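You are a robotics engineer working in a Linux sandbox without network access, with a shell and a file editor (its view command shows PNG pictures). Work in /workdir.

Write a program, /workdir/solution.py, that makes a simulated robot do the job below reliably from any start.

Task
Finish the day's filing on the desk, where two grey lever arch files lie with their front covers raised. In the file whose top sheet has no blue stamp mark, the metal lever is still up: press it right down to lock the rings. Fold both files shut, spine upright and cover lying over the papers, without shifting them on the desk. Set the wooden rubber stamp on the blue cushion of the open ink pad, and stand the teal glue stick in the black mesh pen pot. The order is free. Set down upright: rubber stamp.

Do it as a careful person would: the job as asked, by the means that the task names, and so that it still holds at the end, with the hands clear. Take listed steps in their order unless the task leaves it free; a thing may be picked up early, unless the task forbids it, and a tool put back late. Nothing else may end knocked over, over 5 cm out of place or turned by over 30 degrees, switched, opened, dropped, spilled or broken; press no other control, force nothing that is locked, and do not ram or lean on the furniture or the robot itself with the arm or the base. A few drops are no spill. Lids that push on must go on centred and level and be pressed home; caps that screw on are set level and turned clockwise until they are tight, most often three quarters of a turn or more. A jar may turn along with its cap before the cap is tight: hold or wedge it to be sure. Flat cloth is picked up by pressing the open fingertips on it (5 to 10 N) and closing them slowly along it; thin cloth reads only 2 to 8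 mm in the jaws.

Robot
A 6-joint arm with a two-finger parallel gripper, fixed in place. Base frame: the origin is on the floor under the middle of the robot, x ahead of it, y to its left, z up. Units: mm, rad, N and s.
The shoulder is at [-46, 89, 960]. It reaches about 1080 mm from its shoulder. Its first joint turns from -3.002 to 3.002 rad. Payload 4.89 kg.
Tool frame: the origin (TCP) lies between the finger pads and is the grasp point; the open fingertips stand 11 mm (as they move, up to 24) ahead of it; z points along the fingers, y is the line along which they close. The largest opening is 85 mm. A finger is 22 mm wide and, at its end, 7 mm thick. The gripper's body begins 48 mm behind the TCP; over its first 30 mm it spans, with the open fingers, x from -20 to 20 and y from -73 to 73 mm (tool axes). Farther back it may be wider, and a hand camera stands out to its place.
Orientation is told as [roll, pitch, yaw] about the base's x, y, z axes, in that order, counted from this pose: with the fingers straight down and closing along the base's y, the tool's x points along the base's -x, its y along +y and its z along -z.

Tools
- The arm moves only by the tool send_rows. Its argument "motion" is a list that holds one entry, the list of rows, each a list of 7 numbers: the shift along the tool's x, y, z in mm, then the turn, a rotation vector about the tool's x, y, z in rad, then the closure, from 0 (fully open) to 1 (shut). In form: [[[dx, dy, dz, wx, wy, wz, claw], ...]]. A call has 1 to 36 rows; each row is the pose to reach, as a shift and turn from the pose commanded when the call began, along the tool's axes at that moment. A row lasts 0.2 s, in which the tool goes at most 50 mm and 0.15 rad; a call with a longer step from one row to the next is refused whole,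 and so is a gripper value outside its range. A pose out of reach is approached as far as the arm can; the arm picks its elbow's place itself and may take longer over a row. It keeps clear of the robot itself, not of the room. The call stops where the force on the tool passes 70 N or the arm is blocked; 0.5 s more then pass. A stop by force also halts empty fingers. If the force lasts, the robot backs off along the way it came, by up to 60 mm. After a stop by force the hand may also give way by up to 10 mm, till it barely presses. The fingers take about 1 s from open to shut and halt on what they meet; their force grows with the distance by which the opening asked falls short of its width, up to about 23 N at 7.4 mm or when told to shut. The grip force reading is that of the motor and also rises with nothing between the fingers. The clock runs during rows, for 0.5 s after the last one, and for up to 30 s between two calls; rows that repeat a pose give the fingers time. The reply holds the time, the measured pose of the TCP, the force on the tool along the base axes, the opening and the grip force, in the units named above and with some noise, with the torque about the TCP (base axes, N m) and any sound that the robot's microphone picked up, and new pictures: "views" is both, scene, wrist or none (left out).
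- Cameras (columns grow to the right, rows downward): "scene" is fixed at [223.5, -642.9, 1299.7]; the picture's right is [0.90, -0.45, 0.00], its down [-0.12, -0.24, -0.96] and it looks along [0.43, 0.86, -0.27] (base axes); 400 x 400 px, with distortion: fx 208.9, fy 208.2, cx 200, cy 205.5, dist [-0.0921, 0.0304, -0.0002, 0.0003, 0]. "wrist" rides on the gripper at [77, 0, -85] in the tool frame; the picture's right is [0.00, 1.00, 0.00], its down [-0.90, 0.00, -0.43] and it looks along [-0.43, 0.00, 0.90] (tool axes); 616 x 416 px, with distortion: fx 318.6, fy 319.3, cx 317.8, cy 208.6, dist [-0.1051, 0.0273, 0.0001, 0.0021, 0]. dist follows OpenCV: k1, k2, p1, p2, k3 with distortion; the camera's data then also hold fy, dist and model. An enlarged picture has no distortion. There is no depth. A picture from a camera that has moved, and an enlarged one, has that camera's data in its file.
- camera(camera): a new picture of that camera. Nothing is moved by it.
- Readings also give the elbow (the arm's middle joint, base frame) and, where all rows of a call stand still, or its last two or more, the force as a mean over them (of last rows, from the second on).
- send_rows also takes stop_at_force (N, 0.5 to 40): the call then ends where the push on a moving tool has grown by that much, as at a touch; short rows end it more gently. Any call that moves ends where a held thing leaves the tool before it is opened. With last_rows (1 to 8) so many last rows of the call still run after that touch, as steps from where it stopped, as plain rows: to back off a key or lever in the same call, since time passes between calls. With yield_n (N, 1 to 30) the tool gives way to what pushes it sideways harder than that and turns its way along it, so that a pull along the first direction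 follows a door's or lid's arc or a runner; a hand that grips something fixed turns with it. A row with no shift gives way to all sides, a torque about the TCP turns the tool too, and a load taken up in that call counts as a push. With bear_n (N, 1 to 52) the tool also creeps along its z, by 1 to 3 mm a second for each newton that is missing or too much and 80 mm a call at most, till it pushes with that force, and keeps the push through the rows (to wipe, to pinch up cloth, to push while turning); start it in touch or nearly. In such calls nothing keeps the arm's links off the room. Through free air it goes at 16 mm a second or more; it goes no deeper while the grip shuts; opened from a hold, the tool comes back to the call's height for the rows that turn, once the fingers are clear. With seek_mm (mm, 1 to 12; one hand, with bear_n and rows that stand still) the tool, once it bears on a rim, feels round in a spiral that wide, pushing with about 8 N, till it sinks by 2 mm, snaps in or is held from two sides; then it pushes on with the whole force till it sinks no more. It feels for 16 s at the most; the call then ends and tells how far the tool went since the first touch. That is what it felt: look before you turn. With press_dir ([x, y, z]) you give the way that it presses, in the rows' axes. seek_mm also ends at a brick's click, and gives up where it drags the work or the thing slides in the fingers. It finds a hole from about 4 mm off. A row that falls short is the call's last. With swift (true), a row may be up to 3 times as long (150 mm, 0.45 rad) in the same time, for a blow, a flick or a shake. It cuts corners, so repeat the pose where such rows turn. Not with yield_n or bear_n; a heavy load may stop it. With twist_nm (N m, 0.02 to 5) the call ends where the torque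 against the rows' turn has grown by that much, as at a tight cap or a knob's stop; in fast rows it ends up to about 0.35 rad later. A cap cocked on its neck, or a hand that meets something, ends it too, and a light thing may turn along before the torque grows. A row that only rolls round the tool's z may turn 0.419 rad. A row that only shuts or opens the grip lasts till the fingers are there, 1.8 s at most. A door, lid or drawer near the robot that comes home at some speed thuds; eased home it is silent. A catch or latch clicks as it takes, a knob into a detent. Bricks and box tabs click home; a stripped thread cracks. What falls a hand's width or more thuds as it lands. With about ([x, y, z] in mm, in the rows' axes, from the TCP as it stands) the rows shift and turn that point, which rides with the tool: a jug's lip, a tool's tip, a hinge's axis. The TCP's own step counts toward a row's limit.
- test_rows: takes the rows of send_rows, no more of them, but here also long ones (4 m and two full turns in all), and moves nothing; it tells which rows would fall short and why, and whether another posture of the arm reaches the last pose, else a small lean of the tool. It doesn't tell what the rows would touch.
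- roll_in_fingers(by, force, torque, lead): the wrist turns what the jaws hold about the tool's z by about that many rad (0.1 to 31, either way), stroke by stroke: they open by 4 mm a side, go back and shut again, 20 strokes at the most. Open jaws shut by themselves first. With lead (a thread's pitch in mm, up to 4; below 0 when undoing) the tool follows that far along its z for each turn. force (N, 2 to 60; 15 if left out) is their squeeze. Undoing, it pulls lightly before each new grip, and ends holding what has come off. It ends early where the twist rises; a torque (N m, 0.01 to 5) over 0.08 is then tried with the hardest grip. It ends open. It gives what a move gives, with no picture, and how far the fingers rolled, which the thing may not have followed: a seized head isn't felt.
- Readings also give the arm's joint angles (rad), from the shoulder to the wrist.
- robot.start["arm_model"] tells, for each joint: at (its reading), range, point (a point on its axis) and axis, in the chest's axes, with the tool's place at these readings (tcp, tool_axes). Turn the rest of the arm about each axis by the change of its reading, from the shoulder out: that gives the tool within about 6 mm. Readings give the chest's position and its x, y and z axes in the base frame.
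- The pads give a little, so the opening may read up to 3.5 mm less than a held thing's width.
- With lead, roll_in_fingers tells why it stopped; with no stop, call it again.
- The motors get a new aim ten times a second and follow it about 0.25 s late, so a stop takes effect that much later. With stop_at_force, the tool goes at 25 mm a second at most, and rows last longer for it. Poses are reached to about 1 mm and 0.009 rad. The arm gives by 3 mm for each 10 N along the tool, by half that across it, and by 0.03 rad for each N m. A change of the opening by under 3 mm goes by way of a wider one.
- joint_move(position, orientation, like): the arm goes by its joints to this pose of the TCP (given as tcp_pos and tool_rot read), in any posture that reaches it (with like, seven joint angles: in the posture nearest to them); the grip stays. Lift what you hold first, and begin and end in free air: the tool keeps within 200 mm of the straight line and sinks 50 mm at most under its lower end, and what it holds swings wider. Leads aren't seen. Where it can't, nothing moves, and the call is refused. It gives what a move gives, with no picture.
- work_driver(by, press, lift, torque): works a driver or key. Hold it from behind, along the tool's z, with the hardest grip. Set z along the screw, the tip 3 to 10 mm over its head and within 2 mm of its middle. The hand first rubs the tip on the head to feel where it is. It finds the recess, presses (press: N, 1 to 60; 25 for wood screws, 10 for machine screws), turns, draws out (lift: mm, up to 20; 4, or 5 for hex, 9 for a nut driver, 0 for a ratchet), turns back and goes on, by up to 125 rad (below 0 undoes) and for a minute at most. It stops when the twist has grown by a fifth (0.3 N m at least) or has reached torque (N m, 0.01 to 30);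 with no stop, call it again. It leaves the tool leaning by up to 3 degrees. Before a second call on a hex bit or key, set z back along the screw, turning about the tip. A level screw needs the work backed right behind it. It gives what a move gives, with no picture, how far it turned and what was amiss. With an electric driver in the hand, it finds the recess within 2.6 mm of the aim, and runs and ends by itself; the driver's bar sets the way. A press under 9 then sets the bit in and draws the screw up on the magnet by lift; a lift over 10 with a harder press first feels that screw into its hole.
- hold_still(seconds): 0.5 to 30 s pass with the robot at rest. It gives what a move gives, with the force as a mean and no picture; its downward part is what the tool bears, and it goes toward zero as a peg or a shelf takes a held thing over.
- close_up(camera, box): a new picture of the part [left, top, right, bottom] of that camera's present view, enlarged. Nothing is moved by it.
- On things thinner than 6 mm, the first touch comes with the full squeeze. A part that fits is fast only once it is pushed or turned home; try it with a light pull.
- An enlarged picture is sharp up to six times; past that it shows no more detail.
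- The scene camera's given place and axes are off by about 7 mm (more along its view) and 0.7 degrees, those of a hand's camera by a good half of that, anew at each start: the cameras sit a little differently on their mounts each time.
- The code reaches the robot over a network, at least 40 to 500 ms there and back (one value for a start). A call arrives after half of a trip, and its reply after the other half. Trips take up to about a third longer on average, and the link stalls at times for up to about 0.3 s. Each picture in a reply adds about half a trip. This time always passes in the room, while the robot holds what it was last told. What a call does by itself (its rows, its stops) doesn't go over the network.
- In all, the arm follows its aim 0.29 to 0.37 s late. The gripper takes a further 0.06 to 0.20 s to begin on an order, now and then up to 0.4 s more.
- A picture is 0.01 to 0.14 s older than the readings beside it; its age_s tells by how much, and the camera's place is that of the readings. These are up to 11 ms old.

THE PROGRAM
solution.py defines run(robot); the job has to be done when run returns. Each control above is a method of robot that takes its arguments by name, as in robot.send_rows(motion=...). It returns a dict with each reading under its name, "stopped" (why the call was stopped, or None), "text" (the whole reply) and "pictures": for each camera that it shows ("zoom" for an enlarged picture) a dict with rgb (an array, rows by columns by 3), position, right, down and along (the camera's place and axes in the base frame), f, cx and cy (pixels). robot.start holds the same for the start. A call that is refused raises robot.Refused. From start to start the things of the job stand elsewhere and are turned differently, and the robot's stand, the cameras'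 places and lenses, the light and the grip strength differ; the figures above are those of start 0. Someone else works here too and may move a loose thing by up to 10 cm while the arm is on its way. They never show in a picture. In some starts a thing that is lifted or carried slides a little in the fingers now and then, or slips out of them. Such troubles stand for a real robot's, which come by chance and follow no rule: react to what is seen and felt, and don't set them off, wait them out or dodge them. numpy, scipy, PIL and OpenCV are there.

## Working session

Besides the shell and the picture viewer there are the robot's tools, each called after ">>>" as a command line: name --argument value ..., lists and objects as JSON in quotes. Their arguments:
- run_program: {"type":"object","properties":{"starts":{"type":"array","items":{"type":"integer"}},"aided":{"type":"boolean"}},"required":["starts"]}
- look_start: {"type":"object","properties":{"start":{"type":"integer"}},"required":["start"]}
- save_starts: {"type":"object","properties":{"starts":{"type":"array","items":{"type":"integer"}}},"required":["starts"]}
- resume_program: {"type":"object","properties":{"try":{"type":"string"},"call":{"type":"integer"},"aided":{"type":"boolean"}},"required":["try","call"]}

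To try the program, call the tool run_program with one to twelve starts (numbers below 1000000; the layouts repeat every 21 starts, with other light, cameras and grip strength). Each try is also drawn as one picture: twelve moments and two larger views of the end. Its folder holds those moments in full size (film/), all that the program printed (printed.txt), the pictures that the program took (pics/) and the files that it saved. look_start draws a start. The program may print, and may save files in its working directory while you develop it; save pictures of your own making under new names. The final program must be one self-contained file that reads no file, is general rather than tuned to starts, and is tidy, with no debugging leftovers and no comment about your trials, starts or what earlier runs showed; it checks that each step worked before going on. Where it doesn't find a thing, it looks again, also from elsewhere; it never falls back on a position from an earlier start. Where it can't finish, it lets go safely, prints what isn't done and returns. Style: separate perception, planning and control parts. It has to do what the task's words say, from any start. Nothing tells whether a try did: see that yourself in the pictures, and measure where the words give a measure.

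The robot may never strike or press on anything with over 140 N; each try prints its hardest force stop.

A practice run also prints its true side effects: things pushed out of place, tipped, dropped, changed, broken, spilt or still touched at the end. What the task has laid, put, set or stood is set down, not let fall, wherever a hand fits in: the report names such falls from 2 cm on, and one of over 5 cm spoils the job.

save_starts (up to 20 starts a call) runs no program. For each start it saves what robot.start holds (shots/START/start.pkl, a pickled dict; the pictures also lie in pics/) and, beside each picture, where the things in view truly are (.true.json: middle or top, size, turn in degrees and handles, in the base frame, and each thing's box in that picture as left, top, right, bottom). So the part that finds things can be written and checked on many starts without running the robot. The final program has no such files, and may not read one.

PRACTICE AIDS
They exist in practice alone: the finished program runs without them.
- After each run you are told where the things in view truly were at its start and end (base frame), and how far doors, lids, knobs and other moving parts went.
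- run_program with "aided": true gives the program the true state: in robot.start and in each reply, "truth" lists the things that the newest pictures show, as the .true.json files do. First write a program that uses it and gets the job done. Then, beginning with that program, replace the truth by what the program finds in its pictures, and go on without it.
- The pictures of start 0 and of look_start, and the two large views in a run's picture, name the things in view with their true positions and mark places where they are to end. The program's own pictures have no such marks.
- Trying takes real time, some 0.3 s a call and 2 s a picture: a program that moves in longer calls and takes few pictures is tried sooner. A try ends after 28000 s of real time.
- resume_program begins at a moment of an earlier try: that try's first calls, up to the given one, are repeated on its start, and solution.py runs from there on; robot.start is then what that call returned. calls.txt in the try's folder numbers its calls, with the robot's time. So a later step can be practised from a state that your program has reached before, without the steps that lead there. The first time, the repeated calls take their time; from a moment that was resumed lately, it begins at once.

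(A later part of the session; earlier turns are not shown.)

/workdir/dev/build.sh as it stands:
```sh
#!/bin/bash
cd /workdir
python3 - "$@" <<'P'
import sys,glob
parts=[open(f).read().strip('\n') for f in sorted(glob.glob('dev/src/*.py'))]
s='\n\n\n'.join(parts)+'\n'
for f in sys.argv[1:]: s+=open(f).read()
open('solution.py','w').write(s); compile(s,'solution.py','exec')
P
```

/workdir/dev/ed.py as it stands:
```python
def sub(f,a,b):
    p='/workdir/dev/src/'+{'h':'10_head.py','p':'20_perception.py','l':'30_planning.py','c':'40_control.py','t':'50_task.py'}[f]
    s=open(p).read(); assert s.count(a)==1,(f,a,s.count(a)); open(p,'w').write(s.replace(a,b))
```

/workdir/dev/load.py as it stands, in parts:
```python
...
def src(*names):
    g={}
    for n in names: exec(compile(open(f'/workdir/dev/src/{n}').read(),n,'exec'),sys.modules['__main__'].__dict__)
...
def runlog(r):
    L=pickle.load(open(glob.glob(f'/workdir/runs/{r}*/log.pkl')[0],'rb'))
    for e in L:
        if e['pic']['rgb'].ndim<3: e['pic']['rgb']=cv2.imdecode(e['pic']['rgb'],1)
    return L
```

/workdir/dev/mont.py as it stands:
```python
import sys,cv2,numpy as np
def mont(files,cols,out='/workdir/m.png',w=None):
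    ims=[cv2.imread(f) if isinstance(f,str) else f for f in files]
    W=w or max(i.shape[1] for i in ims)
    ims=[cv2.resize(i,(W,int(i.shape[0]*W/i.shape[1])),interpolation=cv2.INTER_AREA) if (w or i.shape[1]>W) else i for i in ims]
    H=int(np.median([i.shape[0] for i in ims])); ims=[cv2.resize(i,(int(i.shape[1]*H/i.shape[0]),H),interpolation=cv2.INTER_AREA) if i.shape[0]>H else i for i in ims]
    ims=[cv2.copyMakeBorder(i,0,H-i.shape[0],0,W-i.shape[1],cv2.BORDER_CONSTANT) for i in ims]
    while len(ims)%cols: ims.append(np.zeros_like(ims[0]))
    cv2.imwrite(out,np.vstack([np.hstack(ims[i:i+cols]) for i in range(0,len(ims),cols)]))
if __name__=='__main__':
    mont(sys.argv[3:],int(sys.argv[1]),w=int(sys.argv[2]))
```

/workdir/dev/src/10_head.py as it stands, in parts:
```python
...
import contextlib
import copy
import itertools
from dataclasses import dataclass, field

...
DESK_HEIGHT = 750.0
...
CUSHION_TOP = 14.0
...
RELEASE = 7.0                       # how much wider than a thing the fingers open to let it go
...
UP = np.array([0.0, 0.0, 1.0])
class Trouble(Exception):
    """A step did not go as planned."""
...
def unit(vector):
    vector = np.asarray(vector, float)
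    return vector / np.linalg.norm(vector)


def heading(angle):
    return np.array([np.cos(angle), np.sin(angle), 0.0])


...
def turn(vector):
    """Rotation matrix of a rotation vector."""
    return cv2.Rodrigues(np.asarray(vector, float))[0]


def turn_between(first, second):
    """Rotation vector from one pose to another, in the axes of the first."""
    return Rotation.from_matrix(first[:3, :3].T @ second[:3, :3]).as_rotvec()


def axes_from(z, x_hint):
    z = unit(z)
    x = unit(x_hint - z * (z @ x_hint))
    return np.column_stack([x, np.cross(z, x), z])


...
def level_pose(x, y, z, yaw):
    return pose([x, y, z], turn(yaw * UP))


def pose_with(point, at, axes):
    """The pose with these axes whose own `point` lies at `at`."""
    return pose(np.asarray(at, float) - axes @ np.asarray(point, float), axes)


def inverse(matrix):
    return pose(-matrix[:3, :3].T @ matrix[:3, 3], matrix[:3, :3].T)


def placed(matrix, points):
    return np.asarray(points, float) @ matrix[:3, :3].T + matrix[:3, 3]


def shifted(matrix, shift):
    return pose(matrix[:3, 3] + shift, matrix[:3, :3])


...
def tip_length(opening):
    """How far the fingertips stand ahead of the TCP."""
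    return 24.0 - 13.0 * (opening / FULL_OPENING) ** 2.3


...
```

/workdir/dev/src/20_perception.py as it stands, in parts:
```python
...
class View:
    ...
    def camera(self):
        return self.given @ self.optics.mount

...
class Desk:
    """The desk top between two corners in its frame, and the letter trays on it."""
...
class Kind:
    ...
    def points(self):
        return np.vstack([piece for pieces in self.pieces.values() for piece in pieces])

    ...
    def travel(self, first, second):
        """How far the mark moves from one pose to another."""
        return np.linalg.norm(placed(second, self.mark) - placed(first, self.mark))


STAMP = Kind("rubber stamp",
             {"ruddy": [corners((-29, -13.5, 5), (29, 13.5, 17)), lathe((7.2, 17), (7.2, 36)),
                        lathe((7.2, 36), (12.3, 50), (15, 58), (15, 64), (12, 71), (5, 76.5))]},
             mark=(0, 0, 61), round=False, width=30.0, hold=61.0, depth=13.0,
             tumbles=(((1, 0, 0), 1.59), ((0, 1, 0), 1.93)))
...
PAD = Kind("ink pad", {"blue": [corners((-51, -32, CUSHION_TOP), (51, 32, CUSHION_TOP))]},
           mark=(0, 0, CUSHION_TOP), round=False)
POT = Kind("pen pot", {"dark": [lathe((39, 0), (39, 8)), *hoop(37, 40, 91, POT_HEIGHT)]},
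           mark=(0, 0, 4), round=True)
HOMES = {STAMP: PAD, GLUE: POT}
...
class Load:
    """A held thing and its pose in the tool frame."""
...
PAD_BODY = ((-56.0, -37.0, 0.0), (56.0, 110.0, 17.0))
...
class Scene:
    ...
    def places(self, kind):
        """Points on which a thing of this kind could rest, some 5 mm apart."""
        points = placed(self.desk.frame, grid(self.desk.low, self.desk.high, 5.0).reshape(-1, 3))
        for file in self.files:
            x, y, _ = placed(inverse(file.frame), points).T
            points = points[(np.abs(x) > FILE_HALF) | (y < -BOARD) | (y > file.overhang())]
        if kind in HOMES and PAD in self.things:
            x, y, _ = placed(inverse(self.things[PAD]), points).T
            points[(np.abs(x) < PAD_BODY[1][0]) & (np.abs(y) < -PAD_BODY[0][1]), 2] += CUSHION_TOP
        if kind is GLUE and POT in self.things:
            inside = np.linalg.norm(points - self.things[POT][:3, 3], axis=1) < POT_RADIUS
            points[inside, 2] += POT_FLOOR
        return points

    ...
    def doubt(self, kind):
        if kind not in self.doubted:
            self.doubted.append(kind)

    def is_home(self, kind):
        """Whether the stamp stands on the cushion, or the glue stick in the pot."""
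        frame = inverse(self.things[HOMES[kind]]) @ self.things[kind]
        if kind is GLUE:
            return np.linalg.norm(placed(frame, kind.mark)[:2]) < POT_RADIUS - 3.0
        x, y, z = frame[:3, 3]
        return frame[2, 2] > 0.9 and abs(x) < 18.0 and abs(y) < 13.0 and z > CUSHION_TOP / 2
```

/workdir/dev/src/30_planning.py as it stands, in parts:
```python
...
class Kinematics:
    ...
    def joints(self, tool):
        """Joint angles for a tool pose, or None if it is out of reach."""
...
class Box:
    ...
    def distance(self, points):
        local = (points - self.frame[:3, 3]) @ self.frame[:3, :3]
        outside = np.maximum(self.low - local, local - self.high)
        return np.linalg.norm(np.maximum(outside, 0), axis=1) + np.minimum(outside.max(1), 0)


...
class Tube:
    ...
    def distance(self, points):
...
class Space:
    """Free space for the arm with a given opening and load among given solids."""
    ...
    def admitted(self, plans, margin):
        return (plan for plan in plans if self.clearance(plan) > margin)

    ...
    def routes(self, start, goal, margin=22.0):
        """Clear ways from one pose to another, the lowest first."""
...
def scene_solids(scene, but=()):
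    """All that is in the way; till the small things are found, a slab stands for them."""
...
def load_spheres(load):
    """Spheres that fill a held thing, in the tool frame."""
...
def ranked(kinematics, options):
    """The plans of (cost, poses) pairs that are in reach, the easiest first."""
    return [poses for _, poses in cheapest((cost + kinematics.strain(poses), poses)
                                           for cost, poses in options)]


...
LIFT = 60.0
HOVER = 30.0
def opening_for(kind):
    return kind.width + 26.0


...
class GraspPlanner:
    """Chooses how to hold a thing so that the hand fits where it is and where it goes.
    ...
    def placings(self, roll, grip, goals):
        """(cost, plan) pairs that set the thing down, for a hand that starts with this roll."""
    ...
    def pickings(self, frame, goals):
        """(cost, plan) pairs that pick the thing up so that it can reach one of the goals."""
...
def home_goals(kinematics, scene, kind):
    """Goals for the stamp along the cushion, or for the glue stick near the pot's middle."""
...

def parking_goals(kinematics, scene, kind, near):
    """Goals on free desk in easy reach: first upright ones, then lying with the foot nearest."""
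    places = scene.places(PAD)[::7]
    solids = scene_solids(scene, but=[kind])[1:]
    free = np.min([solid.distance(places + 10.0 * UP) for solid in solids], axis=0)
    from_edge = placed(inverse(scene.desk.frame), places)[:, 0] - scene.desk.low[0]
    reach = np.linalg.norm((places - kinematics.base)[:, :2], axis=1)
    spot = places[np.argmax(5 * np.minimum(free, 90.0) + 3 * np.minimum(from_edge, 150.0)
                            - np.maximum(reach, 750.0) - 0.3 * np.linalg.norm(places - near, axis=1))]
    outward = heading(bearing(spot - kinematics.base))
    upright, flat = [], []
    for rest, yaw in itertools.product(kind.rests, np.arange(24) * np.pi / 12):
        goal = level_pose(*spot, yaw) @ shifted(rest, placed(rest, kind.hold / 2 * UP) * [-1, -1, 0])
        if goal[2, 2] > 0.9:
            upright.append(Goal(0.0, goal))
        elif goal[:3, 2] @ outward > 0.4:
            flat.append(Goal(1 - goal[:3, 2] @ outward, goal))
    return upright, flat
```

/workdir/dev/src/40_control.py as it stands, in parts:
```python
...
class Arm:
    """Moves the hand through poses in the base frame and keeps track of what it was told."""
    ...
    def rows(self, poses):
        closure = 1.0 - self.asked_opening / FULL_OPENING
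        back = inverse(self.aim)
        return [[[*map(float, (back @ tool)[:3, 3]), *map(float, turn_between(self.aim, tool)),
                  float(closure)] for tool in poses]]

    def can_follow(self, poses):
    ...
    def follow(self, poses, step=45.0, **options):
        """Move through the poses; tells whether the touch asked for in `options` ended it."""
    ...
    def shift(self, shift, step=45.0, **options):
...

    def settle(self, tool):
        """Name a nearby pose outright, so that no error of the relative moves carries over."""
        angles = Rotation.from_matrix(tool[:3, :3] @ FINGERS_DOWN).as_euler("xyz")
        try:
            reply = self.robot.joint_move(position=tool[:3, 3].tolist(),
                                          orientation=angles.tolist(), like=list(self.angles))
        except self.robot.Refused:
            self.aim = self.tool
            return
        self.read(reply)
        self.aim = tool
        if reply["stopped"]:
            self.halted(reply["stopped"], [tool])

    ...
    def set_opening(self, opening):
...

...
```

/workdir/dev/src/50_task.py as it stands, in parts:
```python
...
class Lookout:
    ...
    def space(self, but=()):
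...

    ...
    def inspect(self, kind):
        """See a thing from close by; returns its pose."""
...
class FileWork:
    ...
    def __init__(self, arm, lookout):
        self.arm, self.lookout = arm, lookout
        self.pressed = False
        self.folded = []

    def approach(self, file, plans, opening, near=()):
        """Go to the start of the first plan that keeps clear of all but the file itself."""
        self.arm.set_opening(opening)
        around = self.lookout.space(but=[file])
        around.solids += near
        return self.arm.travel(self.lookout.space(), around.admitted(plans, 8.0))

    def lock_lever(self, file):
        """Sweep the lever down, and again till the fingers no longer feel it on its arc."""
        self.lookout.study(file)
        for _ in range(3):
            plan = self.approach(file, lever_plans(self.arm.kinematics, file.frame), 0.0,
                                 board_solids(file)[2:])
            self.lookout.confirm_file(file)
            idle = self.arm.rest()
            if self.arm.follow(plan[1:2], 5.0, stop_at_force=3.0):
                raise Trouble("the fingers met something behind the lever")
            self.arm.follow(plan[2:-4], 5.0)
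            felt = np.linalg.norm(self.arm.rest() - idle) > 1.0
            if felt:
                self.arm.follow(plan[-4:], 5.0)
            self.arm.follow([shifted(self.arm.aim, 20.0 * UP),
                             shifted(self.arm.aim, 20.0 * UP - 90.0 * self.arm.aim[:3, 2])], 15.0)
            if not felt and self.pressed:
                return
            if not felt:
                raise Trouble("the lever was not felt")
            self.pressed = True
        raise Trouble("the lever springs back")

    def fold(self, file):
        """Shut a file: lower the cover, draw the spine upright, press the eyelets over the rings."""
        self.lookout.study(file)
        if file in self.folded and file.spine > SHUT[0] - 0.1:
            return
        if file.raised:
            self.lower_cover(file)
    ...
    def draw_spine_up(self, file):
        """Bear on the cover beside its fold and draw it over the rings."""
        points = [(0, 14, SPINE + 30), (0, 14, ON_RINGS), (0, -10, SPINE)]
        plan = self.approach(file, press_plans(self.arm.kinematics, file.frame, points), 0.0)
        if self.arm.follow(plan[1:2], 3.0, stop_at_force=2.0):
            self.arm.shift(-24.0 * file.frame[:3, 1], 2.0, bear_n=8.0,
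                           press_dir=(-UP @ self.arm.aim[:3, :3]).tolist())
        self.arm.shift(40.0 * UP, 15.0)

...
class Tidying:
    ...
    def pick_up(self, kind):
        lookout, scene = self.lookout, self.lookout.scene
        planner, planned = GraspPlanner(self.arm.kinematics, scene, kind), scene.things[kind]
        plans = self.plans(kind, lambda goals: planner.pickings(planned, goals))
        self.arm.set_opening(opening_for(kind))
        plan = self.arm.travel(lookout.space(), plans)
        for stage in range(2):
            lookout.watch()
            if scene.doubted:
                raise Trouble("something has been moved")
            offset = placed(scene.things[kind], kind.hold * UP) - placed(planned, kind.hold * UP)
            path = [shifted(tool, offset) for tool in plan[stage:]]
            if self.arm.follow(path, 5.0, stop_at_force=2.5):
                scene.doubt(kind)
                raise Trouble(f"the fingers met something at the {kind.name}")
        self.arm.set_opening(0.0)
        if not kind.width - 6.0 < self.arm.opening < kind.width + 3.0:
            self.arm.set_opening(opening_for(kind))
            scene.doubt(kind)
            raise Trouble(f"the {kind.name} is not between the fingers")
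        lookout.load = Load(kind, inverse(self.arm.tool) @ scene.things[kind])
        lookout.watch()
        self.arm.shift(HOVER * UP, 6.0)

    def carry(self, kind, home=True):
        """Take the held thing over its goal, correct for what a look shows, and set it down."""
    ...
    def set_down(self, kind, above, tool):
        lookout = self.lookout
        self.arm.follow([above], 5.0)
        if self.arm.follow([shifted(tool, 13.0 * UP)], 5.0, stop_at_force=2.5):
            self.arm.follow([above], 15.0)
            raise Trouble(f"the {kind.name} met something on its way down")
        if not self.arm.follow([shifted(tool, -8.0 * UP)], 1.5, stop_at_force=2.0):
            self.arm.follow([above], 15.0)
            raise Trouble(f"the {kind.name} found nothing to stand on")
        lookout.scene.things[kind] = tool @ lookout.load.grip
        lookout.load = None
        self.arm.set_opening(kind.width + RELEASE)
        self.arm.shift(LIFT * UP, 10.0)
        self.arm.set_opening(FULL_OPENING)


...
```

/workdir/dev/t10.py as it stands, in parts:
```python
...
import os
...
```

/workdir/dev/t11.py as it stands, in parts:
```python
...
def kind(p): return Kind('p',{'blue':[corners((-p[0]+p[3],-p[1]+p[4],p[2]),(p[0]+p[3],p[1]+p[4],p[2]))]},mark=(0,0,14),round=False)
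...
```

View /workdir/m.png

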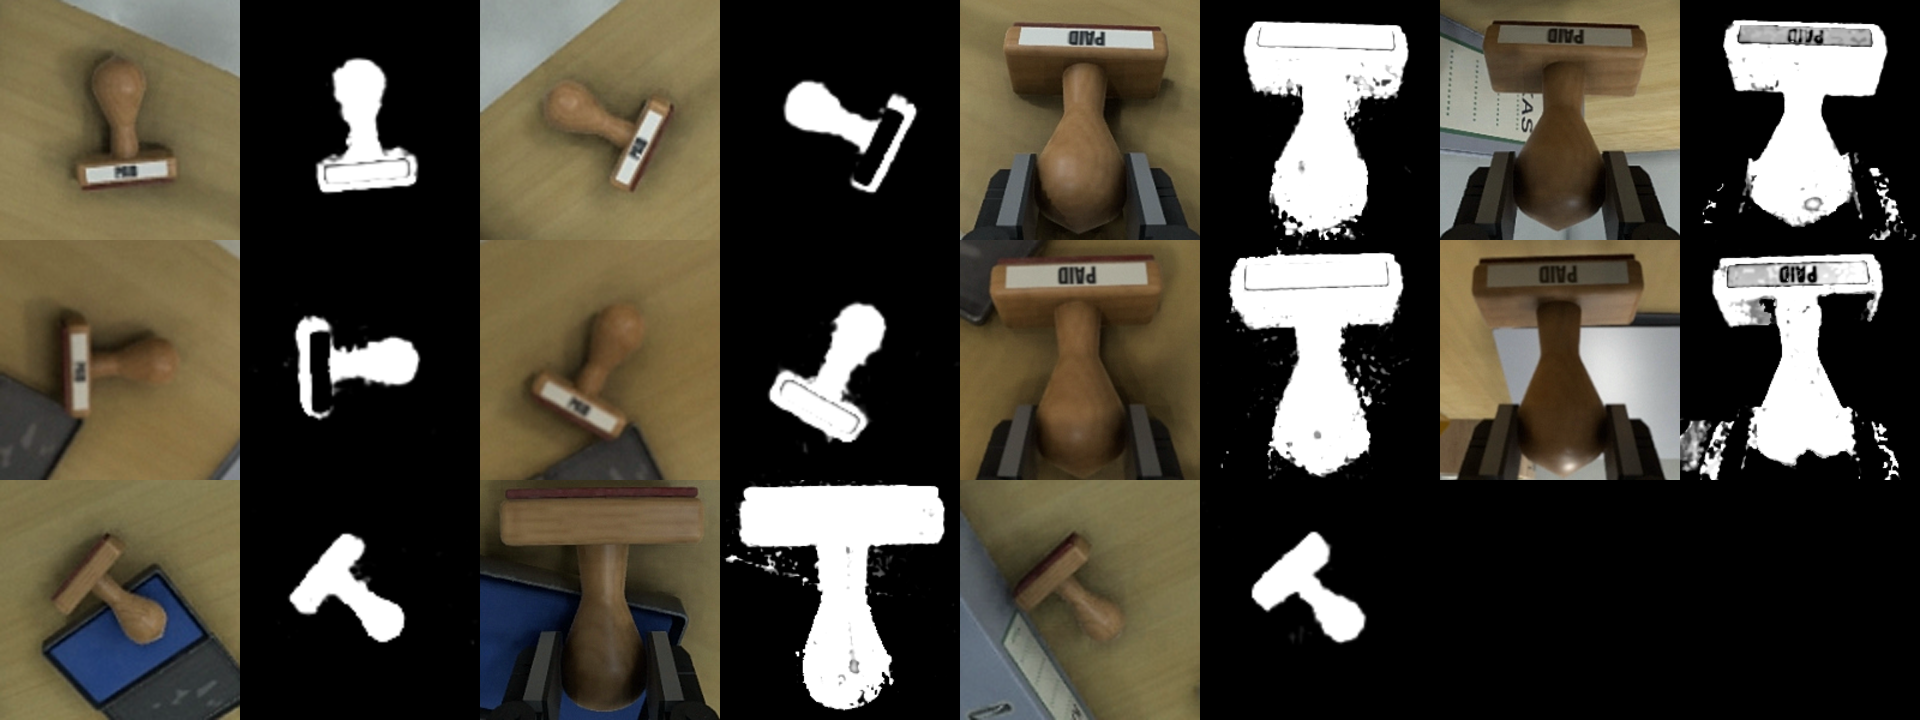

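```bash
cd /workdir/dev; python3 - <<'E'
from ed import sub
sub('p','''np.maximum(ruddy, grey * binary_fill_holes(ruddy > 0.2)),  # with the label''','''np.maximum(ruddy, label),''')
sub('p','''        self.colours = {
''','''        label = grey * binary_fill_holes(
            cv2.morphologyEx(ruddy, cv2.MORPH_CLOSE, np.ones((11, 11))) > 0.3)
        self.colours = {
''')
E
(python3 t10.py 016_start1 016_start6 017_start0 017_start12 018_start45 018_start49 018_start52 > /tmp/after.txt &  python3 t17.py 019_start53 019_start56 019_start57 019_start58 | grep rubb; wait); cut -c1-75 /tmp/after.txt; cat x7.py | head -30; cat /workdir/runs/019_start58/calls.txt | sed -n '210,222p' | cut -c1-300
```

```text
start56 198 rubb q0.87 err [-5.7 -1.6  5.5] y117 t91 true y118.0 t74
start56 202 rubb q0.90 err [-4.5 -1.3  5.5] y118 t91 true y118.0 t74
start56 247 rubb q0.94 err [ 0.4 -0.4 -0.5] y107 t91 true y105.0 t89
start56 251 rubb q0.95 err [ 0.4  0.  -0.5] y106 t91 true y105.0 t89
start56 268 rubb q0.95 err [ 1.2  1.  -0.5] y104 t91 true y105.0 t89
start56 272 rubb q0.96 err [-1.6 -0.3 -0.5] y105 t91 true y105.0 t89
start57 197 rubb q0.86 err [ 4.1 -1.  -0.5] y-107 t91 true y72.0 t89
start57 211 rubb q0.94 err [ 0.5 -0.5 -0.5] y-108 t91 true y72.0 t89
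start58 195 rubb q0.94 err [ 2.3 -1.4 -0.5] y-146 t91 true y35.0 t89
start58 199 rubb q0.81 err [ 3.9 -4.2 -0.5] y-146 t91 true y35.0 t89
016_start1 rubb q0.88/0.94 d1.3/1.7 | glue q0.51/0.75 d1.5/2.6 | ink  q0.16
016_start6 rubb q0.82/0.93 d0.7/2.4 | glue q0.69/0.96 d0.7/1.7 | ink  q0.14
017_start0 rubb q0.66/0.93 d2.2/3.2 | glue q0.70/0.92 d1.3/2.5 | ink  q0.17
017_start12 rubb q0.97/0.99 d0.5/1.1 | glue q0.96/1.03 d0.6/1.1 | ink  q0.9
018_start45 rubb q0.84/0.96 d1.5/2.4 | glue q0.69/0.89 d1.0/1.7 | ink  q0.2
018_start49 rubb q0.88/0.97 d1.9/2.4 | glue q0.59/0.86 d2.3/2.9 | ink  q0.2
018_start52 rubb q0.84/0.95 d1.1/1.8 | glue q0.71/1.01 d1.4/2.3 | ink  q0.2
import pickle
def run(robot):
    arm=Arm(robot); K=arm.kinematics; log=[]; truth={}
    def note(r):
        for t in r.get('truth',[]): truth[t['name']+('_top' if 'top' in t else '')]=t
    note(robot.start)
    def snap(tag,box=None):
        r=robot.close_up(camera='wrist',box=box) if box else robot.camera(camera='wrist'); note(r)
        log.append(dict(tag=tag,pic=r['pictures']['zoom' if box else 'wrist'],tool=arm.tool.copy(),opening=arm.opening))
    print(K.joints(arm.tool)-arm.angles, gap(K.skeleton(arm.angles)[0],arm.tool))
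    floor=[Box(np.eye(4),(-3000,-3000,0),(3000,3000,1030))]
    def sweep(az): return view_plans(K,K.base*[1,1,0]+720*heading(az)+750*UP,az,0.52,680)
    arm.shift(80*UP)
    arm.travel(Space(K,floor,85),sweep(bearing(arm.tool[:3,3]-K.base))); snap('first')
    an=bearing(truth['bill file spine']['axis'])
    for a in (0.7,0.1,-0.5):
        arm.travel(Space(K,floor,85),sweep(an+a)); snap('sweep')
    for n in ('voucher','bill'):
        F=pose(truth[n+' file spine']['pivot'],turn(an*UP))
        for d,s,dist,roll in ((0.3,0.4,520,0.0),(0.3,0.6,480,-1.2)):
            pl=[p for p in view_plans(K,placed(F,[0,-90,40]),an+d,s,dist,roll) if Space(K,floor,85).clearance(p)>15]
            arm.travel(Space(K,floor,85),pl); snap(n); print(n,np.round(arm.angles,2))
    pickle.dump((log,truth),open('log.pkl','wb'))
210 342.4 s send_rows
211 342.5 s camera
212 343.7 s send_rows
213 345.4 s send_rows
214 345.5 s camera
215 347.5 s send_rows
216 347.7 s test_rows
217 347.9 s test_rows
218 348.0 s test_rows
219 348.2 s test_rows
220 348.4 s test_rows
221 348.6 s test_rows
222 348.7 s test_rows
```

```bash
cd /workdir/dev; python3 - <<'E'
from load import *
src('10_head.py','20_perception.py','30_planning.py')
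e=[e for e in runlog('019_start58') if e['call']==214][0]
st=pickle.load(open('/workdir/shots/16/start.pkl','rb'))
open('x8.py','w').write(f'''

def run(robot):
    np.set_printoptions(precision=2,suppress=True,linewidth=200)
    print('arm_model' in robot.start)
    robot.start.setdefault('arm_model',{st['arm_model']!r})
    arm=Arm(robot); arm.asked_opening=0.0; K=arm.kinematics; print(K.joints(arm.tool)-arm.angles, arm.angles)
    sc=Scene(Desk(level_pose(0,0,750,0),np.array([400,-700]),np.array([1200,700]),[]),[])
    sc.things={{PAD:np.array({e['things']['ink pad'].tolist()}),POT:np.array({e['things']['pen pot'].tolist()})}}
    load=Load(STAMP,np.array({e['grip'].tolist()}))
    G=GraspPlanner(K,sc,STAMP); sp=Space(K,scene_solids(sc),30,load_spheres(load))
    for c,plan in G.placings(arm.angles[6],load.grip,home_goals(K,sc,STAMP)):
        print('plan',round(c,2),K.joints(plan[0]),plan[0][:3,2])
        for route in itertools.islice(sp.routes(arm.aim,plan[0]),0,3,2):
            poses=route+plan[1:]; every=int(np.ceil(len(poses)/30)); P=poses[every-1:-1:every]+poses[-1:]
            try: print(len(P),robot.test_rows(motion=arm.rows(P))['text'][:400])
            except robot.Refused as r: print('refused',r)
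''')
E
./build.sh dev/x8.py
```

```text
(no output)
```

>>> resume_program --try "019_start58" --call 215 --aided true

```text
start 58: the program ran to its end; ended at 350 s after 12 calls; force stops 0; side effects: stamp tipped; stamp is still touched; picture: runs/020_start58/film.png
truly, at the start (base frame, mm): voucher file spine middle [674.0, -164.0, 751.0], turned to 0.0 degrees (shut 90.0, open 0.0); bill file spine middle [674.0, 512.0, 751.0], turned to 0.0 degrees (shut 90.0, open 0.0); rubber stamp middle [617.0, 56.0, 789.0], turned 20.0 degrees; ink pad top [726.0, -20.0, 764.0], turned 3.0 degrees; glue stick middle [551.0, -67.0, 798.0], turned -53.0 degrees; pen pot middle [903.0, -31.0, 799.0], turned -109.0 degrees; voucher file cover middle [670.0, -173.0, 887.0], turned to 108.0 degrees (shut 101.0, open 0.0); stamped bill middle [663.0, 330.0, 753.0], its own corners [[524.0, 438.0, 753.0], [515.0, 234.0, 753.0], [797.0, 229.0, 753.0], [811.0, 427.0, 753.0]], 100% lying open; filed bill middle [665.0, 340.0, 753.0], its own corners [[524.0, 438.0, 753.0], [517.0, 232.0, 753.0], [805.0, 222.0, 753.0], [812.0, 428.0, 753.0]], 100% lying open; ink pad middle [724.0, 16.0, 758.0], turned 3.0 degrees; bill file middle [670.0, 335.0, 776.0], turned -90.0 degrees; bill file cover middle [670.0, 502.0, 888.0], turned to 108.0 degrees (shut 101.0, open 0.0)
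truly, at the end (base frame, mm): voucher file spine middle [674.0, -200.0, 787.0], turned to 91.0 degrees (shut 90.0, open 0.0); bill file spine middle [676.0, 473.0, 787.0], turned to 92.2 degrees (shut 90.0, open 0.0); rubber stamp middle [620.0, 80.0, 795.0], turned 34.0 degrees; ink pad top [726.0, -20.0, 764.0], turned 2.0 degrees; glue stick middle [551.0, -67.0, 798.0], turned -53.0 degrees; pen pot middle [903.0, -31.0, 799.0], turned -109.0 degrees; ink pad middle [725.0, 16.0, 758.0], turned 2.0 degrees; bill file cover middle [672.0, 331.0, 789.0], turned to 100.6 degrees (shut 101.0, open 0.0); bill file middle [672.0, 333.0, 776.0], turned -90.0 degrees
truly, parts that move: voucher file spine turns from 90 (shut) to 0 (open) degrees: 0 at the start, 0 to 91 on the way, 91 at the end; bill file spine turns from 90 (shut) to 0 (open) degrees: 0 at the start, 0 to 92.2 on the way, 92.2 at the end; voucher file cover turns from 101 (shut) to 0 (open) degrees: 108 at the start, 102.5 to 108 on the way, 102.5 at the end; bill file cover turns from 101 (shut) to 0 (open) degrees: 108 at the start, 100.6 to 108 on the way, 100.6 at the end; bill file arches turns from 0 (shut) to 25 (open) degrees: -0 at the start, -0 to -0 on the way, -0 at the end; bill file lever turns from 0 (shut) to 68 (open) degrees: -0 at the start, -0 to -0 on the way, -0 at the end; top desk pedestal drawer slides from 0 (shut) to 455 (open) mm: 0 at the start, 0 to 0 on the way, 0 at the end
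True
[ 0.  0.  0.  0.  0. -0.  0.] [0.26, 0.62, 0.0, 2.11, 3.021, 2.325, -1.99]
plan 2.05 [-0.48  0.68  0.    1.45  1.66  0.91 -2.26] [-0.03  0.71 -0.7 ]
27 every row is in reach
19 every row is in reach
plan 2.85 [-0.51  0.6   0.    1.65  1.96  0.82 -1.98] [ 0.15  0.69 -0.7 ]
28 every row is in reach
19 every row is in reach
plan 2.9 [-0.44  0.77  0.    1.25  1.42  1.02 -2.49] [-0.21  0.68 -0.7 ]
27 every row is in reach
19 every row is in reach
plan 3.02 [0.05 0.67 0.   1.6  2.27 2.36 1.58] [ 0.03 -0.71 -0.7 ]
17 would fall short: row 15, 16, 17 (row 15: joint 6 at its end (1 is at the shoulder); short by 5.0 mm and 2.094 rad; another posture of the arm reaches the last pose)
20 would fall short: row 16, 17, 18, 19, 20 (row 16: joint 6 at its end (1 is at the shoulder); short by 6.0 mm and 2.182 rad; another posture of the arm reaches the last pose)
plan 3.62 [0.04 0.64 0.   1.76 2.66 2.33 1.2 ] [ 0.21 -0.68 -0.7 ]
17 would fall short: row 15, 16, 17 (row 15: joint 6 at its end (1 is at the shoulder); short by 5.0 mm and 2.251 rad; another posture of the arm reaches the last pose)
19 would fall short: row 17, 18, 19 (row 17: joint 6 at its end (1 is at the shoulder); short by 4.0 mm and 2.182 rad; another posture of the arm reaches the last pose)
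plan 3.85 [0.04 0.73 0.   1.42 1.9  2.33 1.93] [-0.15 -0.69 -0.7 ]
19 would fall short: row 15, 16, 17, 18, 19 (row 15: joint 6 at its end (1 is at the shoulder); short by 5.0 mm and 2.129 rad; another posture of the arm reaches the last pose)
22 would fall short: row 17, 18, 19, 20, 21, 22 (row 17: joint 6 at its end (1 is at the shoulder); short by 5.0 mm and 2.042 rad; another posture of the arm reaches the last pose)
```

```bash
cd /workdir; dev/build.sh; sed -n 296,326p runs/019_start56/trace.txt | cut -c1-200 | grep -vE "ink |rubb"; grep -hE -A1 "set_down" runs/01[678]*/trace.txt | grep stop | awk '{print $(NF-3)}' | tr '\n' ' '
```

```text
[409 598s]    glue True q0.99 s1.0 d2.3 [725.4 213.  762.2] y-43 t90 true [687.0, 172.0, 763.0] y136.0 t90
[411 601s]    opening 24.6 tilt 37.0
[412 601s]    in hand q0.98 s0.9 hold[ 1.31  0.61 15.81] turn[ 2.82  0.   -0.22] centre[690.82 177.38 764.26] [724.4 212.3 766.6] y-44 t93 true [687.0, 172.0, 762.0] y135.0 t90
[412 601s]    grip kept centre [692.06 177.8  762.2 ] [725.7 212.7 762.2] y-44 t90
[413 603s]  INJECT move pen pot [73.68 64.3   0.  ]
[413 603s]  carry glue stick 
[427 616s]    in hand q0.90 s0.9 hold[ 0.55  1.11 15.31] turn[-5.89 -0.04 -0.47] centre[1066.38  284.18  913.41] [1068.8  283.6  865. ] y74 t3 true [1067.0, 285.0, 920.0] y-138.0 t3
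[427 616s]    grip SLID centre [1068.62  284.19  912.46] [1073.4  283.   864.2] y74 t6
[427 616s]    pen  False q-0.92 s0.5 d0.0 [1065.3  285.5  750. ] y0 t0 true [987.0, 221.0, 799.0] y171.0 t0
[432 627s]    in hand q0.99 s0.9 hold[ 1.46  0.75 12.27] turn[-0.61 -0.    0.81] centre[ 976.14  199.56 1017.9 ] [1009.4  232.5 1005.2] y-45 t75 true [974.0, 196.0, 1017.0] y124.0 t75
[432 627s]    grip kept centre [ 978.25  201.34 1013.65] [1011.2  233.9  999.2] y-45 t73
[432 627s]    pen  False q-0.66 s1.5 d0.0 [1065.3  285.5  750. ] y0 t0 true [987.0, 221.0, 799.0] y171.0 t0
[436 632s]    in hand q0.97 s0.9 hold[ 0.48  0.58 14.05] turn[0.49 0.   0.26] centre[ 946.83  312.83 1018.35] [ 992.8  302.4 1007. ] y-103 t76 true [941.0, 314.0, 1018.0] y67.0 t76
[436 632s]    grip kept centre [ 947.73  312.57 1014.55] [ 993.   302.3 1000.5] y-103 t73
[436 632s]    pen  False q-1.00 s1.5 d0.0 [1065.3  285.5  750. ] y0 t0 true [987.0, 221.0, 799.0] y171.0 t0
[436 632s]    search pen pot q0.91 s1.3 [987.8 221.6 750. ] y0 t0 true [987.0, 221.0, 799.0] y171.0 t0
[441 641s]    in hand q0.95 s0.9 hold[ 0.52  1.2  14.08] turn[ 0.38 -0.    1.44] centre[987.03 218.24 914.05] [985.9 216.  865.6] y152 t3 true [987.0, 221.0, 920.0] y-66.0 t2
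[441 641s]    grip kept centre [988.03 221.41 912.06] [988.2 221.5 863.6] y150 t0
[441 641s]    pen  True q0.91 s0.4 d0.0 [987.8 221.6 750. ] y0 t0 true [987.0, 221.0, 799.0] y171.0 t0
[441 641s]   set_down glue stick  
[443 647s]     stop: stopped in row 20: the force on the tool changed by as much  [981.1 211.4 875.2] [-0.1, -0.4, 1.5]
[444 649s]    TROUBLE set_down the glue stick met something on its way down
[444 649s]   TROUBLE carry the glue stick met something on its way down
[444 649s]  TROUBLE put_away the glue stick met something on its way down
[446 653s] put_away glue stick
[446 653s]  inspect pen pot
[451 664s]    glue False q-1.82 s1.0 d0.0 [988.8 221.9 863.7] y150 t0 true [981.0, 212.0, 802.0] y-81.0 t0
] 851.4] ] 856.9] 834.2] 860.1] 835.6] 855.9] 834.7] 857.3] 834.9] 853.8] 835.2] 852.2] 835.3] ] 833.7] 857.6] 834.5] 855.1] 834.9] 854.2] 835.3] 855.3] 835.3] 854.9] 836.2] ] 
```

```bash
cd /workdir; cat > dev/x9.py <<'E'


def run(robot):
    print(robot.start['text'][:900])
    r=robot.camera(camera='wrist')
    for t in r.get('truth',[]):
        if t['name'] in ('glue stick','pen pot'): print({k:v for k,v in t.items() if k!='box'})
    p=robot.camera(camera='scene')['pictures']['scene']
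    d=np.array(r['tcp_pos'])-p['position']; u=p['cx']+p['f']*(d@p['right'])/(d@p['along']); v=p['cy']+p['f']*(d@p['down'])/(d@p['along'])
    robot.close_up(camera='scene',box=[int(u-35),int(v-35),int(u+35),int(v+35)])
E
dev/build.sh dev/x9.py; sed -n 440,446p runs/019_start56/calls.txt
```

```text
440 641.1 s joint_move
441 641.3 s camera
442 642.5 s send_rows
443 647.3 s send_rows
444 649.4 s send_rows
445 651.0 s send_rows
446 653.2 s send_rows
```

>>> resume_program --try "019_start56" --call 441 --aided true

```text
start 56: the program crashed; ended at 642 s after 2 calls; force stops 0; side effects: stamp tipped; glue stick is still touched; picture: runs/021_start56/film.png
truly, at the start (base frame, mm): voucher file spine middle [774.0, -64.0, 751.0], turned to 0.0 degrees (shut 90.0, open 0.0); bill file spine middle [774.0, 653.0, 751.0], turned to 0.0 degrees (shut 90.0, open 0.0); rubber stamp middle [687.0, 57.0, 789.0], turned 143.0 degrees; ink pad top [916.0, 51.0, 764.0], turned -76.0 degrees; glue stick middle [692.0, 235.0, 798.0], turned 124.0 degrees; pen pot middle [987.0, 221.0, 799.0], turned 171.0 degrees; voucher file cover middle [770.0, -73.0, 887.0], turned to 108.0 degrees (shut 101.0, open 0.0); voucher file middle [770.0, -240.0, 776.0], turned -90.0 degrees; cash voucher middle [769.0, -238.0, 753.0], its own corners [[620.0, -143.0, 753.0], [621.0, -353.0, 753.0], [918.0, -352.0, 753.0], [917.0, -142.0, 753.0]], 100% lying open; cash voucher middle [772.0, -237.0, 753.0], its own corners [[625.0, -139.0, 753.0], [622.0, -349.0, 753.0], [919.0, -354.0, 753.0], [922.0, -144.0, 753.0]], 100% lying open; cash voucher middle [775.0, -239.0, 754.0], its own corners [[629.0, -142.0, 753.0], [626.0, -352.0, 753.0], [923.0, -357.0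, 753.0], [926.0, -147.0, 753.0]], 100% lying open
truly, at the end (base frame, mm): voucher file spine middle [776.0, -101.0, 787.0], turned to 91.0 degrees (shut 90.0, open 0.0); bill file spine middle [776.0, 617.0, 787.0], turned to 90.9 degrees (shut 90.0, open 0.0); rubber stamp middle [784.0, -52.0, 766.0], turned 105.0 degrees; ink pad top [917.0, 51.0, 764.0], turned -75.0 degrees; glue stick middle [987.0, 221.0, 920.0], turned -66.0 degrees; pen pot middle [987.0, 221.0, 799.0], turned 171.0 degrees; ink pad middle [952.0, 60.0, 758.0], turned -75.0 degrees; bill file cover middle [772.0, 476.0, 789.0], turned to 101.9 degrees (shut 101.0, open 0.0); bill file middle [772.0, 476.0, 776.0], turned -90.0 degrees
truly, parts that move: voucher file spine turns from 90 (shut) to 0 (open) degrees: 0 at the start, 0 to 91.2 on the way, 91 at the end; bill file spine turns from 90 (shut) to 0 (open) degrees: 0 at the start, 0 to 90.9 on the way, 90.9 at the end; voucher file cover turns from 101 (shut) to 0 (open) degrees: 108 at the start, 101.6 to 108 on the way, 102.5 at the end; bill file cover turns from 101 (shut) to 0 (open) degrees: 108 at the start, 101.9 to 108 on the way, 101.9 at the end; top desk pedestal drawer slides from 0 (shut) to 455 (open) mm: 0 at the start, 0 to 0 on the way, 0 at the end; lower front tray link turns from 0 (shut) to 39 (open) degrees: 0 at the start, 0 to 0 on the way, 0 at the end; upper front tray link turns from 0 (shut) to 39 (open) degrees: 0 at the start, 0 to 0 on the way, 0 at the end
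taken
{'name': 'glue stick', 'centre': [987.0, 221.0, 920.0], 'size': [25.0, 24.0, 97.0], 'yaw': -66.0, 'tilt': 2, 'foot_top_z': [871.0, 969.0]}
{'name': 'pen pot', 'centre': [987.0, 221.0, 799.0], 'size': [80.0, 80.0, 98.0], 'yaw': 171.0, 'tilt': 0, 'foot_top_z': [750.0, 848.0]}
Traceback (most recent call last):
  File "solution.py", line 1730, in run
    d=np.array(r['tcp_pos'])-p['position']; u=p['cx']+p['f']*(d@p['right'])/(d@p['along']); v=p['cy']+p['f']*(d@p['down'])/(d@p['along'])
               ~^^^^^^^^^^^
KeyError: 'tcp_pos'
```

```bash
cd /workdir; cat > dev/x9.py <<'E'


def run(robot):
    print(robot.start['text'][:700])
    r=robot.camera(camera='wrist')
    for t in r.get('truth',[]):
        if t['name'] in ('glue stick','pen pot'): print({k:v for k,v in t.items() if k!='box'})
    p=robot.camera(camera='scene')['pictures']['scene']
    d=np.array(robot.start['tcp_pos'])-p['position']; u=p['cx']+p['f']*(d@p['right'])/(d@p['along']); v=p['cy']+p['f']*(d@p['down'])/(d@p['along'])
    robot.close_up(camera='scene',box=[int(u-35),int(v-35),int(u+35),int(v+35)])
E
dev/build.sh dev/x9.py; grep -n "binary_fill_holes" dev/src/*.py
```

```text
dev/src/10_head.py:13:from scipy.ndimage import binary_fill_holes, gaussian_filter1d, map_coordinates, uniform_filter
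dev/src/20_perception.py:97:        label = grey * binary_fill_holes(
```

>>> resume_program --try "019_start56" --call 443 --aided true

```text
start 56: the program ran to its end; ended at 648 s after 3 calls; force stops 0; side effects: stamp tipped; glue stick is still touched; picture: runs/022_start56/film.png
truly, at the start (base frame, mm): voucher file spine middle [774.0, -64.0, 751.0], turned to 0.0 degrees (shut 90.0, open 0.0); bill file spine middle [774.0, 653.0, 751.0], turned to 0.0 degrees (shut 90.0, open 0.0); rubber stamp middle [687.0, 57.0, 789.0], turned 143.0 degrees; ink pad top [916.0, 51.0, 764.0], turned -76.0 degrees; glue stick middle [692.0, 235.0, 798.0], turned 124.0 degrees; pen pot middle [987.0, 221.0, 799.0], turned 171.0 degrees; voucher file cover middle [770.0, -73.0, 887.0], turned to 108.0 degrees (shut 101.0, open 0.0); voucher file middle [770.0, -240.0, 776.0], turned -90.0 degrees; cash voucher middle [769.0, -238.0, 753.0], its own corners [[620.0, -143.0, 753.0], [621.0, -353.0, 753.0], [918.0, -352.0, 753.0], [917.0, -142.0, 753.0]], 100% lying open; cash voucher middle [772.0, -237.0, 753.0], its own corners [[625.0, -139.0, 753.0], [622.0, -349.0, 753.0], [919.0, -354.0, 753.0], [922.0, -144.0, 753.0]], 100% lying open; cash voucher middle [775.0, -239.0, 754.0], its own corners [[629.0, -142.0, 753.0], [626.0, -352.0, 753.0], [923.0, -357.0, 753.0], [926.0, -147.0, 753.0]], 100% lying open
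truly, at the end (base frame, mm): voucher file spine middle [776.0, -101.0, 787.0], turned to 91.0 degrees (shut 90.0, open 0.0); bill file spine middle [776.0, 617.0, 787.0], turned to 90.9 degrees (shut 90.0, open 0.0); rubber stamp middle [784.0, -52.0, 766.0], turned 105.0 degrees; ink pad top [917.0, 51.0, 764.0], turned -75.0 degrees; glue stick middle [987.0, 220.0, 823.0], turned -66.0 degrees; pen pot middle [987.0, 221.0, 799.0], turned 171.0 degrees; ink pad middle [952.0, 60.0, 758.0], turned -75.0 degrees; bill file cover middle [772.0, 476.0, 789.0], turned to 101.9 degrees (shut 101.0, open 0.0); bill file middle [772.0, 476.0, 776.0], turned -90.0 degrees
truly, parts that move: voucher file spine turns from 90 (shut) to 0 (open) degrees: 0 at the start, 0 to 91 on the way, 91 at the end; bill file spine turns from 90 (shut) to 0 (open) degrees: 0 at the start, 0 to 90.9 on the way, 90.9 at the end; voucher file cover turns from 101 (shut) to 0 (open) degrees: 108 at the start, 108 to 108 on the way, 108 at the end; bill file cover turns from 101 (shut) to 0 (open) degrees: 101.9 at the start, 101.9 to 101.9 on the way, 101.9 at the end; bill file arches turns from 0 (shut) to 25 (open) degrees: -0 at the start, -0 to -0 on the way, -0 at the end
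t: 647.4
tcp_pos: [982.0, 210.8, 865.5]
tool_rot: [0.004, 0.822, -2.081]
force: [-0.5, -0.2, -0.9]
wrist_torque: [0.0, -0.05, -0.01]
opening: 24.2
grasp_force: 43.3
joint angles: [-0.094, 1.096, 0.0, 0.906, 2.417, 0.838, 2.15]
elbow: [435.3, -28.6, 1155.4]
joints allow a turn about the tool's z of: [0.873, -5.061]
chest position: [0.1, -0.0, 960.0]
chest axes: [[1.0, 0.0, 0.0], [0.0, 1.0, 0.0], [0.0, 0.0, 1.0]]
{'name': 'glue stick', 'centre': [987.0, 220.0, 823.0], 'size': [25.0, 24.0, 97.0], 'yaw': -66.0, 'tilt': 2, 'foot_top_z': [774.0, 872.0]}
{'name': 'pen pot', 'centre': [987.0, 221.0, 799.0], 'size': [80.0, 80.0, 98.0], 'yaw': 171.0, 'tilt': 0, 'foot_top_z': [750.0, 848.0]}
```

```bash
cd /workdir/dev; python3 - <<'E'
from ed import sub
# control
sub('c','''        back = inverse(self.aim)
        return [[[*map(float, (back @ tool)[:3, 3]), *map(float, turn_between(self.aim, tool)),
                  float(closure)] for tool in poses]]
''','''        rows, last = [], np.zeros(3)
        for tool in poses:
            spin = turn_between(self.aim, tool)
            if np.linalg.norm(spin - last) > np.pi:     # keep turning the same way round
                spin -= 2 * np.pi * unit(spin)
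            rows.append([*placed(inverse(self.aim), tool[:3, 3]), *spin, closure])
            last = spin
        return np.array([rows]).tolist()
''')
sub('c','''    def settle(self, tool):''','''    def drag(self, shift, force):
        """Shift while bearing straight down with a force."""
        self.shift(shift, 2.0, bear_n=force, press_dir=(-UP @ self.aim[:3, :3]).tolist())

    def settle(self, tool):''')
sub('t','''            self.arm.shift(-24.0 * file.frame[:3, 1], 2.0, bear_n=8.0,
                           press_dir=(-UP @ self.arm.aim[:3, :3]).tolist())
''','''            self.arm.drag(-24.0 * file.frame[:3, 1], 8.0)
''')
# perception
sub('p','''            x, y, _ = placed(inverse(self.things[PAD]), points).T
            points[(np.abs(x) < PAD_BODY[1][0]) & (np.abs(y) < -PAD_BODY[0][1]), 2] += CUSHION_TOP
''','''            local = placed(inverse(self.things[PAD]), points + UP)
            points[np.all((local > PAD_BODY[0]) & (local < PAD_BODY[1]), axis=1), 2] += CUSHION_TOP
''')
# planning
sub('l','''def parking_goals(kinematics, scene, kind, near):
    """Goals on free desk in easy reach: first upright ones, then lying with the foot nearest."""
    places = scene.places(PAD)[::7]
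    solids = scene_solids(scene, but=[kind])[1:]
    free = np.min([solid.distance(places + 10.0 * UP) for solid in solids], axis=0)
    from_edge = placed(inverse(scene.desk.frame), places)[:, 0] - scene.desk.low[0]
    reach = np.linalg.norm((places - kinematics.base)[:, :2], axis=1)
    spot = places[np.argmax(5 * np.minimum(free, 90.0) + 3 * np.minimum(from_edge, 150.0)
                            - np.maximum(reach, 750.0) - 0.3 * np.linalg.norm(places - near, axis=1))]
''','''def roominess(kinematics, scene, kind, places):
    """A score for places on the desk: clear of other things and of the edge, and in easy reach."""
    solids = scene_solids(scene, but=[kind])[1:]
    free = np.min([solid.distance(places + 10.0 * UP) for solid in solids], axis=0)
    from_edge = placed(inverse(scene.desk.frame), places)[:, 0] - scene.desk.low[0]
    reach = np.linalg.norm((places - kinematics.base)[:, :2], axis=1)
    return 5 * np.minimum(free, 90.0) + 3 * np.minimum(from_edge, 150.0) - np.maximum(reach, 750.0)


def drag_plans(kinematics, scene, kind):
    """Paths of the shut fingertips: over a lying thing, on to it, and toward more room."""
    top = placed(scene.things[kind], kind.hold * UP) + kind.width / 2 * UP
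    ways = np.array([heading(angle) for angle in np.arange(24) * np.pi / 12])
    around = np.append(top[:2], DESK_HEIGHT) + 30.0 * ways
    way = ways[roominess(kinematics, scene, kind, around).argmax()]
    options = []
    for tilt, spin, offset in itertools.product((0.0, 0.17, 0.35, 0.5), np.arange(8) * np.pi / 4,
                                                (0.0, 5.0)):
        axes = axes_from(-np.sin(tilt) * way - np.cos(tilt) * UP, turn(spin * UP) @ way)
        touch = pose_with([0, 0, tip_length(0)], top + offset * way, axes)
        options.append((2 * tilt + abs(np.sin(spin)) + 0.1 * offset,
                        [shifted(touch, shift) for shift in (HOVER * UP, -6.0 * UP, 20.0 * way)]))
    return ranked(kinematics, options)


def parking_goals(kinematics, scene, kind):
    """Goals on free desk nearby: upright ones, and lying ones with the foot toward the robot."""
    places = scene.places(PAD)[::7]
    detour = np.linalg.norm(places - scene.things[kind][:3, 3], axis=1)
    spot = places[np.argmax(roominess(kinematics, scene, kind, places) - 0.3 * detour)]
''')
# task
sub('t','''        self.arm, self.lookout = arm, lookout

    def put_away(self, kind):
        """Bring a thing to its place, by way of a free spot on the desk if need be."""
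        lookout, scene = self.lookout, self.lookout.scene
        for _ in range(5):
            if lookout.load is None:
                lookout.inspect(HOMES[kind])
                lookout.inspect(kind)
                if HOMES[kind] in scene.things and scene.is_home(kind):
                    return
                self.pick_up(kind)
            self.carry(kind)
        raise Trouble(f"the {kind.name} does not stay in its place")

    def plans(self, kind, planner, home=True):
        """The plans that `planner` makes for the most wanted goals that it can serve."""
        kinematics, scene = self.arm.kinematics, self.lookout.scene
        options = []
        if home and HOMES[kind] in scene.things:
            options = planner(home_goals(kinematics, scene, kind))
        if not options:
            upright, flat = parking_goals(kinematics, scene, kind, scene.things[kind][:3, 3])
            options = planner(upright) or planner(flat)
        return [plan for _, plan in options]

    def pick_up(self, kind):
        lookout, scene = self.lookout, self.lookout.scene
        planner, planned = GraspPlanner(self.arm.kinematics, scene, kind), scene.things[kind]
        plans = self.plans(kind, lambda goals: planner.pickings(planned, goals))
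        self.arm.set_opening(opening_for(kind))
        plan = self.arm.travel(lookout.space(), plans)
''','''        self.arm, self.lookout = arm, lookout
        self.misses = 0                 # grasps or landings in a row that went amiss

    def put_away(self, kind):
        """Bring a thing to its place, by way of a free spot on the desk if need be."""
        lookout, scene = self.lookout, self.lookout.scene
        for _ in range(12):
            if lookout.load is not None:
                self.carry(kind, home=self.misses < 2)
                continue
            lookout.inspect(HOMES[kind])
            frame = lookout.inspect(kind)
            if HOMES[kind] in scene.things and scene.is_home(kind):
                return
            planner = GraspPlanner(self.arm.kinematics, scene, kind)
            plans = self.plans(kind, functools.partial(planner.pickings, frame))
            if frame[2, 2] < 0.9 and (not plans or self.misses >= 2):
                self.draw_out(kind)
            else:
                self.pick_up(kind, plans)
        raise Trouble(f"the {kind.name} does not stay in its place")

    def plans(self, kind, planner, home=True):
        """The best plans that `planner` makes for the thing's home, then those for parking it."""
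        kinematics, scene = self.arm.kinematics, self.lookout.scene
        goals = parking_goals(kinematics, scene, kind)
        if home and HOMES[kind] in scene.things:
            goals = (home_goals(kinematics, scene, kind), *goals)
        return [plan for group in goals for _, plan in planner(group)[:8]]

    def draw_out(self, kind):
        """Draw a lying thing out of a corner, with the shut fingertips on top of it."""
        arm, lookout = self.arm, self.lookout
        plans = drag_plans(arm.kinematics, lookout.scene, kind)
        self.misses = 0
        arm.set_opening(0.0)
        _, below, beside = arm.travel(lookout.space(), lookout.space([kind]).admitted(plans, 0.0))
        lookout.scene.doubt(kind)
        if arm.follow([below], 3.0, stop_at_force=2.0):
            arm.drag((beside - below)[:3, 3] * [1, 1, 0], 4.0)
        arm.shift(LIFT * UP, 15.0)

    def pick_up(self, kind, plans):
        lookout, scene, planned = self.lookout, self.lookout.scene, self.lookout.scene.things[kind]
        self.misses += 1
        self.arm.set_opening(opening_for(kind))
        plan = self.arm.travel(lookout.space(), plans)
''')
sub('t','''        lookout.load = Load(kind, inverse(self.arm.tool) @ scene.things[kind])
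''','''        lookout.load, self.misses = Load(kind, inverse(self.arm.tool) @ scene.things[kind]), 0
''')
sub('t','''            plans = self.plans(
                kind, lambda goals: planner.placings(arm.angles[6], lookout.load.grip, goals), home)
''','''            plans = self.plans(
                kind, functools.partial(planner.placings, arm.angles[6], lookout.load.grip), home)
''')
sub('t','''        lookout = self.lookout
        self.arm.follow([above], 5.0)
        if self.arm.follow([shifted(tool, 13.0 * UP)], 5.0, stop_at_force=2.5):
''','''        lookout = self.lookout
        self.misses += 1
        self.arm.follow([above], 5.0)
        if self.arm.follow([shifted(tool, 15.0 * UP)], 5.0, stop_at_force=2.5):
''')
sub('t','shifted(tool, -8.0 * UP)','shifted(tool, -12.0 * UP)')
sub('t','''        lookout.load = None
        self.arm.set_opening(kind.width + RELEASE)''','''        lookout.load, self.misses = None, 0
        self.arm.set_opening(kind.width + RELEASE)''')
sub('h','import copy\n','import copy\nimport functools\n')
E
grep -n "def effort" -A8 src/30_planning.py | head -12
```

```text
373:    def effort(self, plan, spaces):
374-        """How awkward a plan is (inf if it cannot be done), and the wrist's roll in it."""
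375-        key = np.round(np.array(plan)[:, :3] * [100, 100, 100, 1] + 0.01).astype(int).tobytes()
376-        if key not in self.efforts:
377-            self.efforts[key] = self.judge(plan, spaces)
378-        return self.efforts[key]
379-
380-    def judge(self, plan, spaces):
381-        tool = plan[-1]
```

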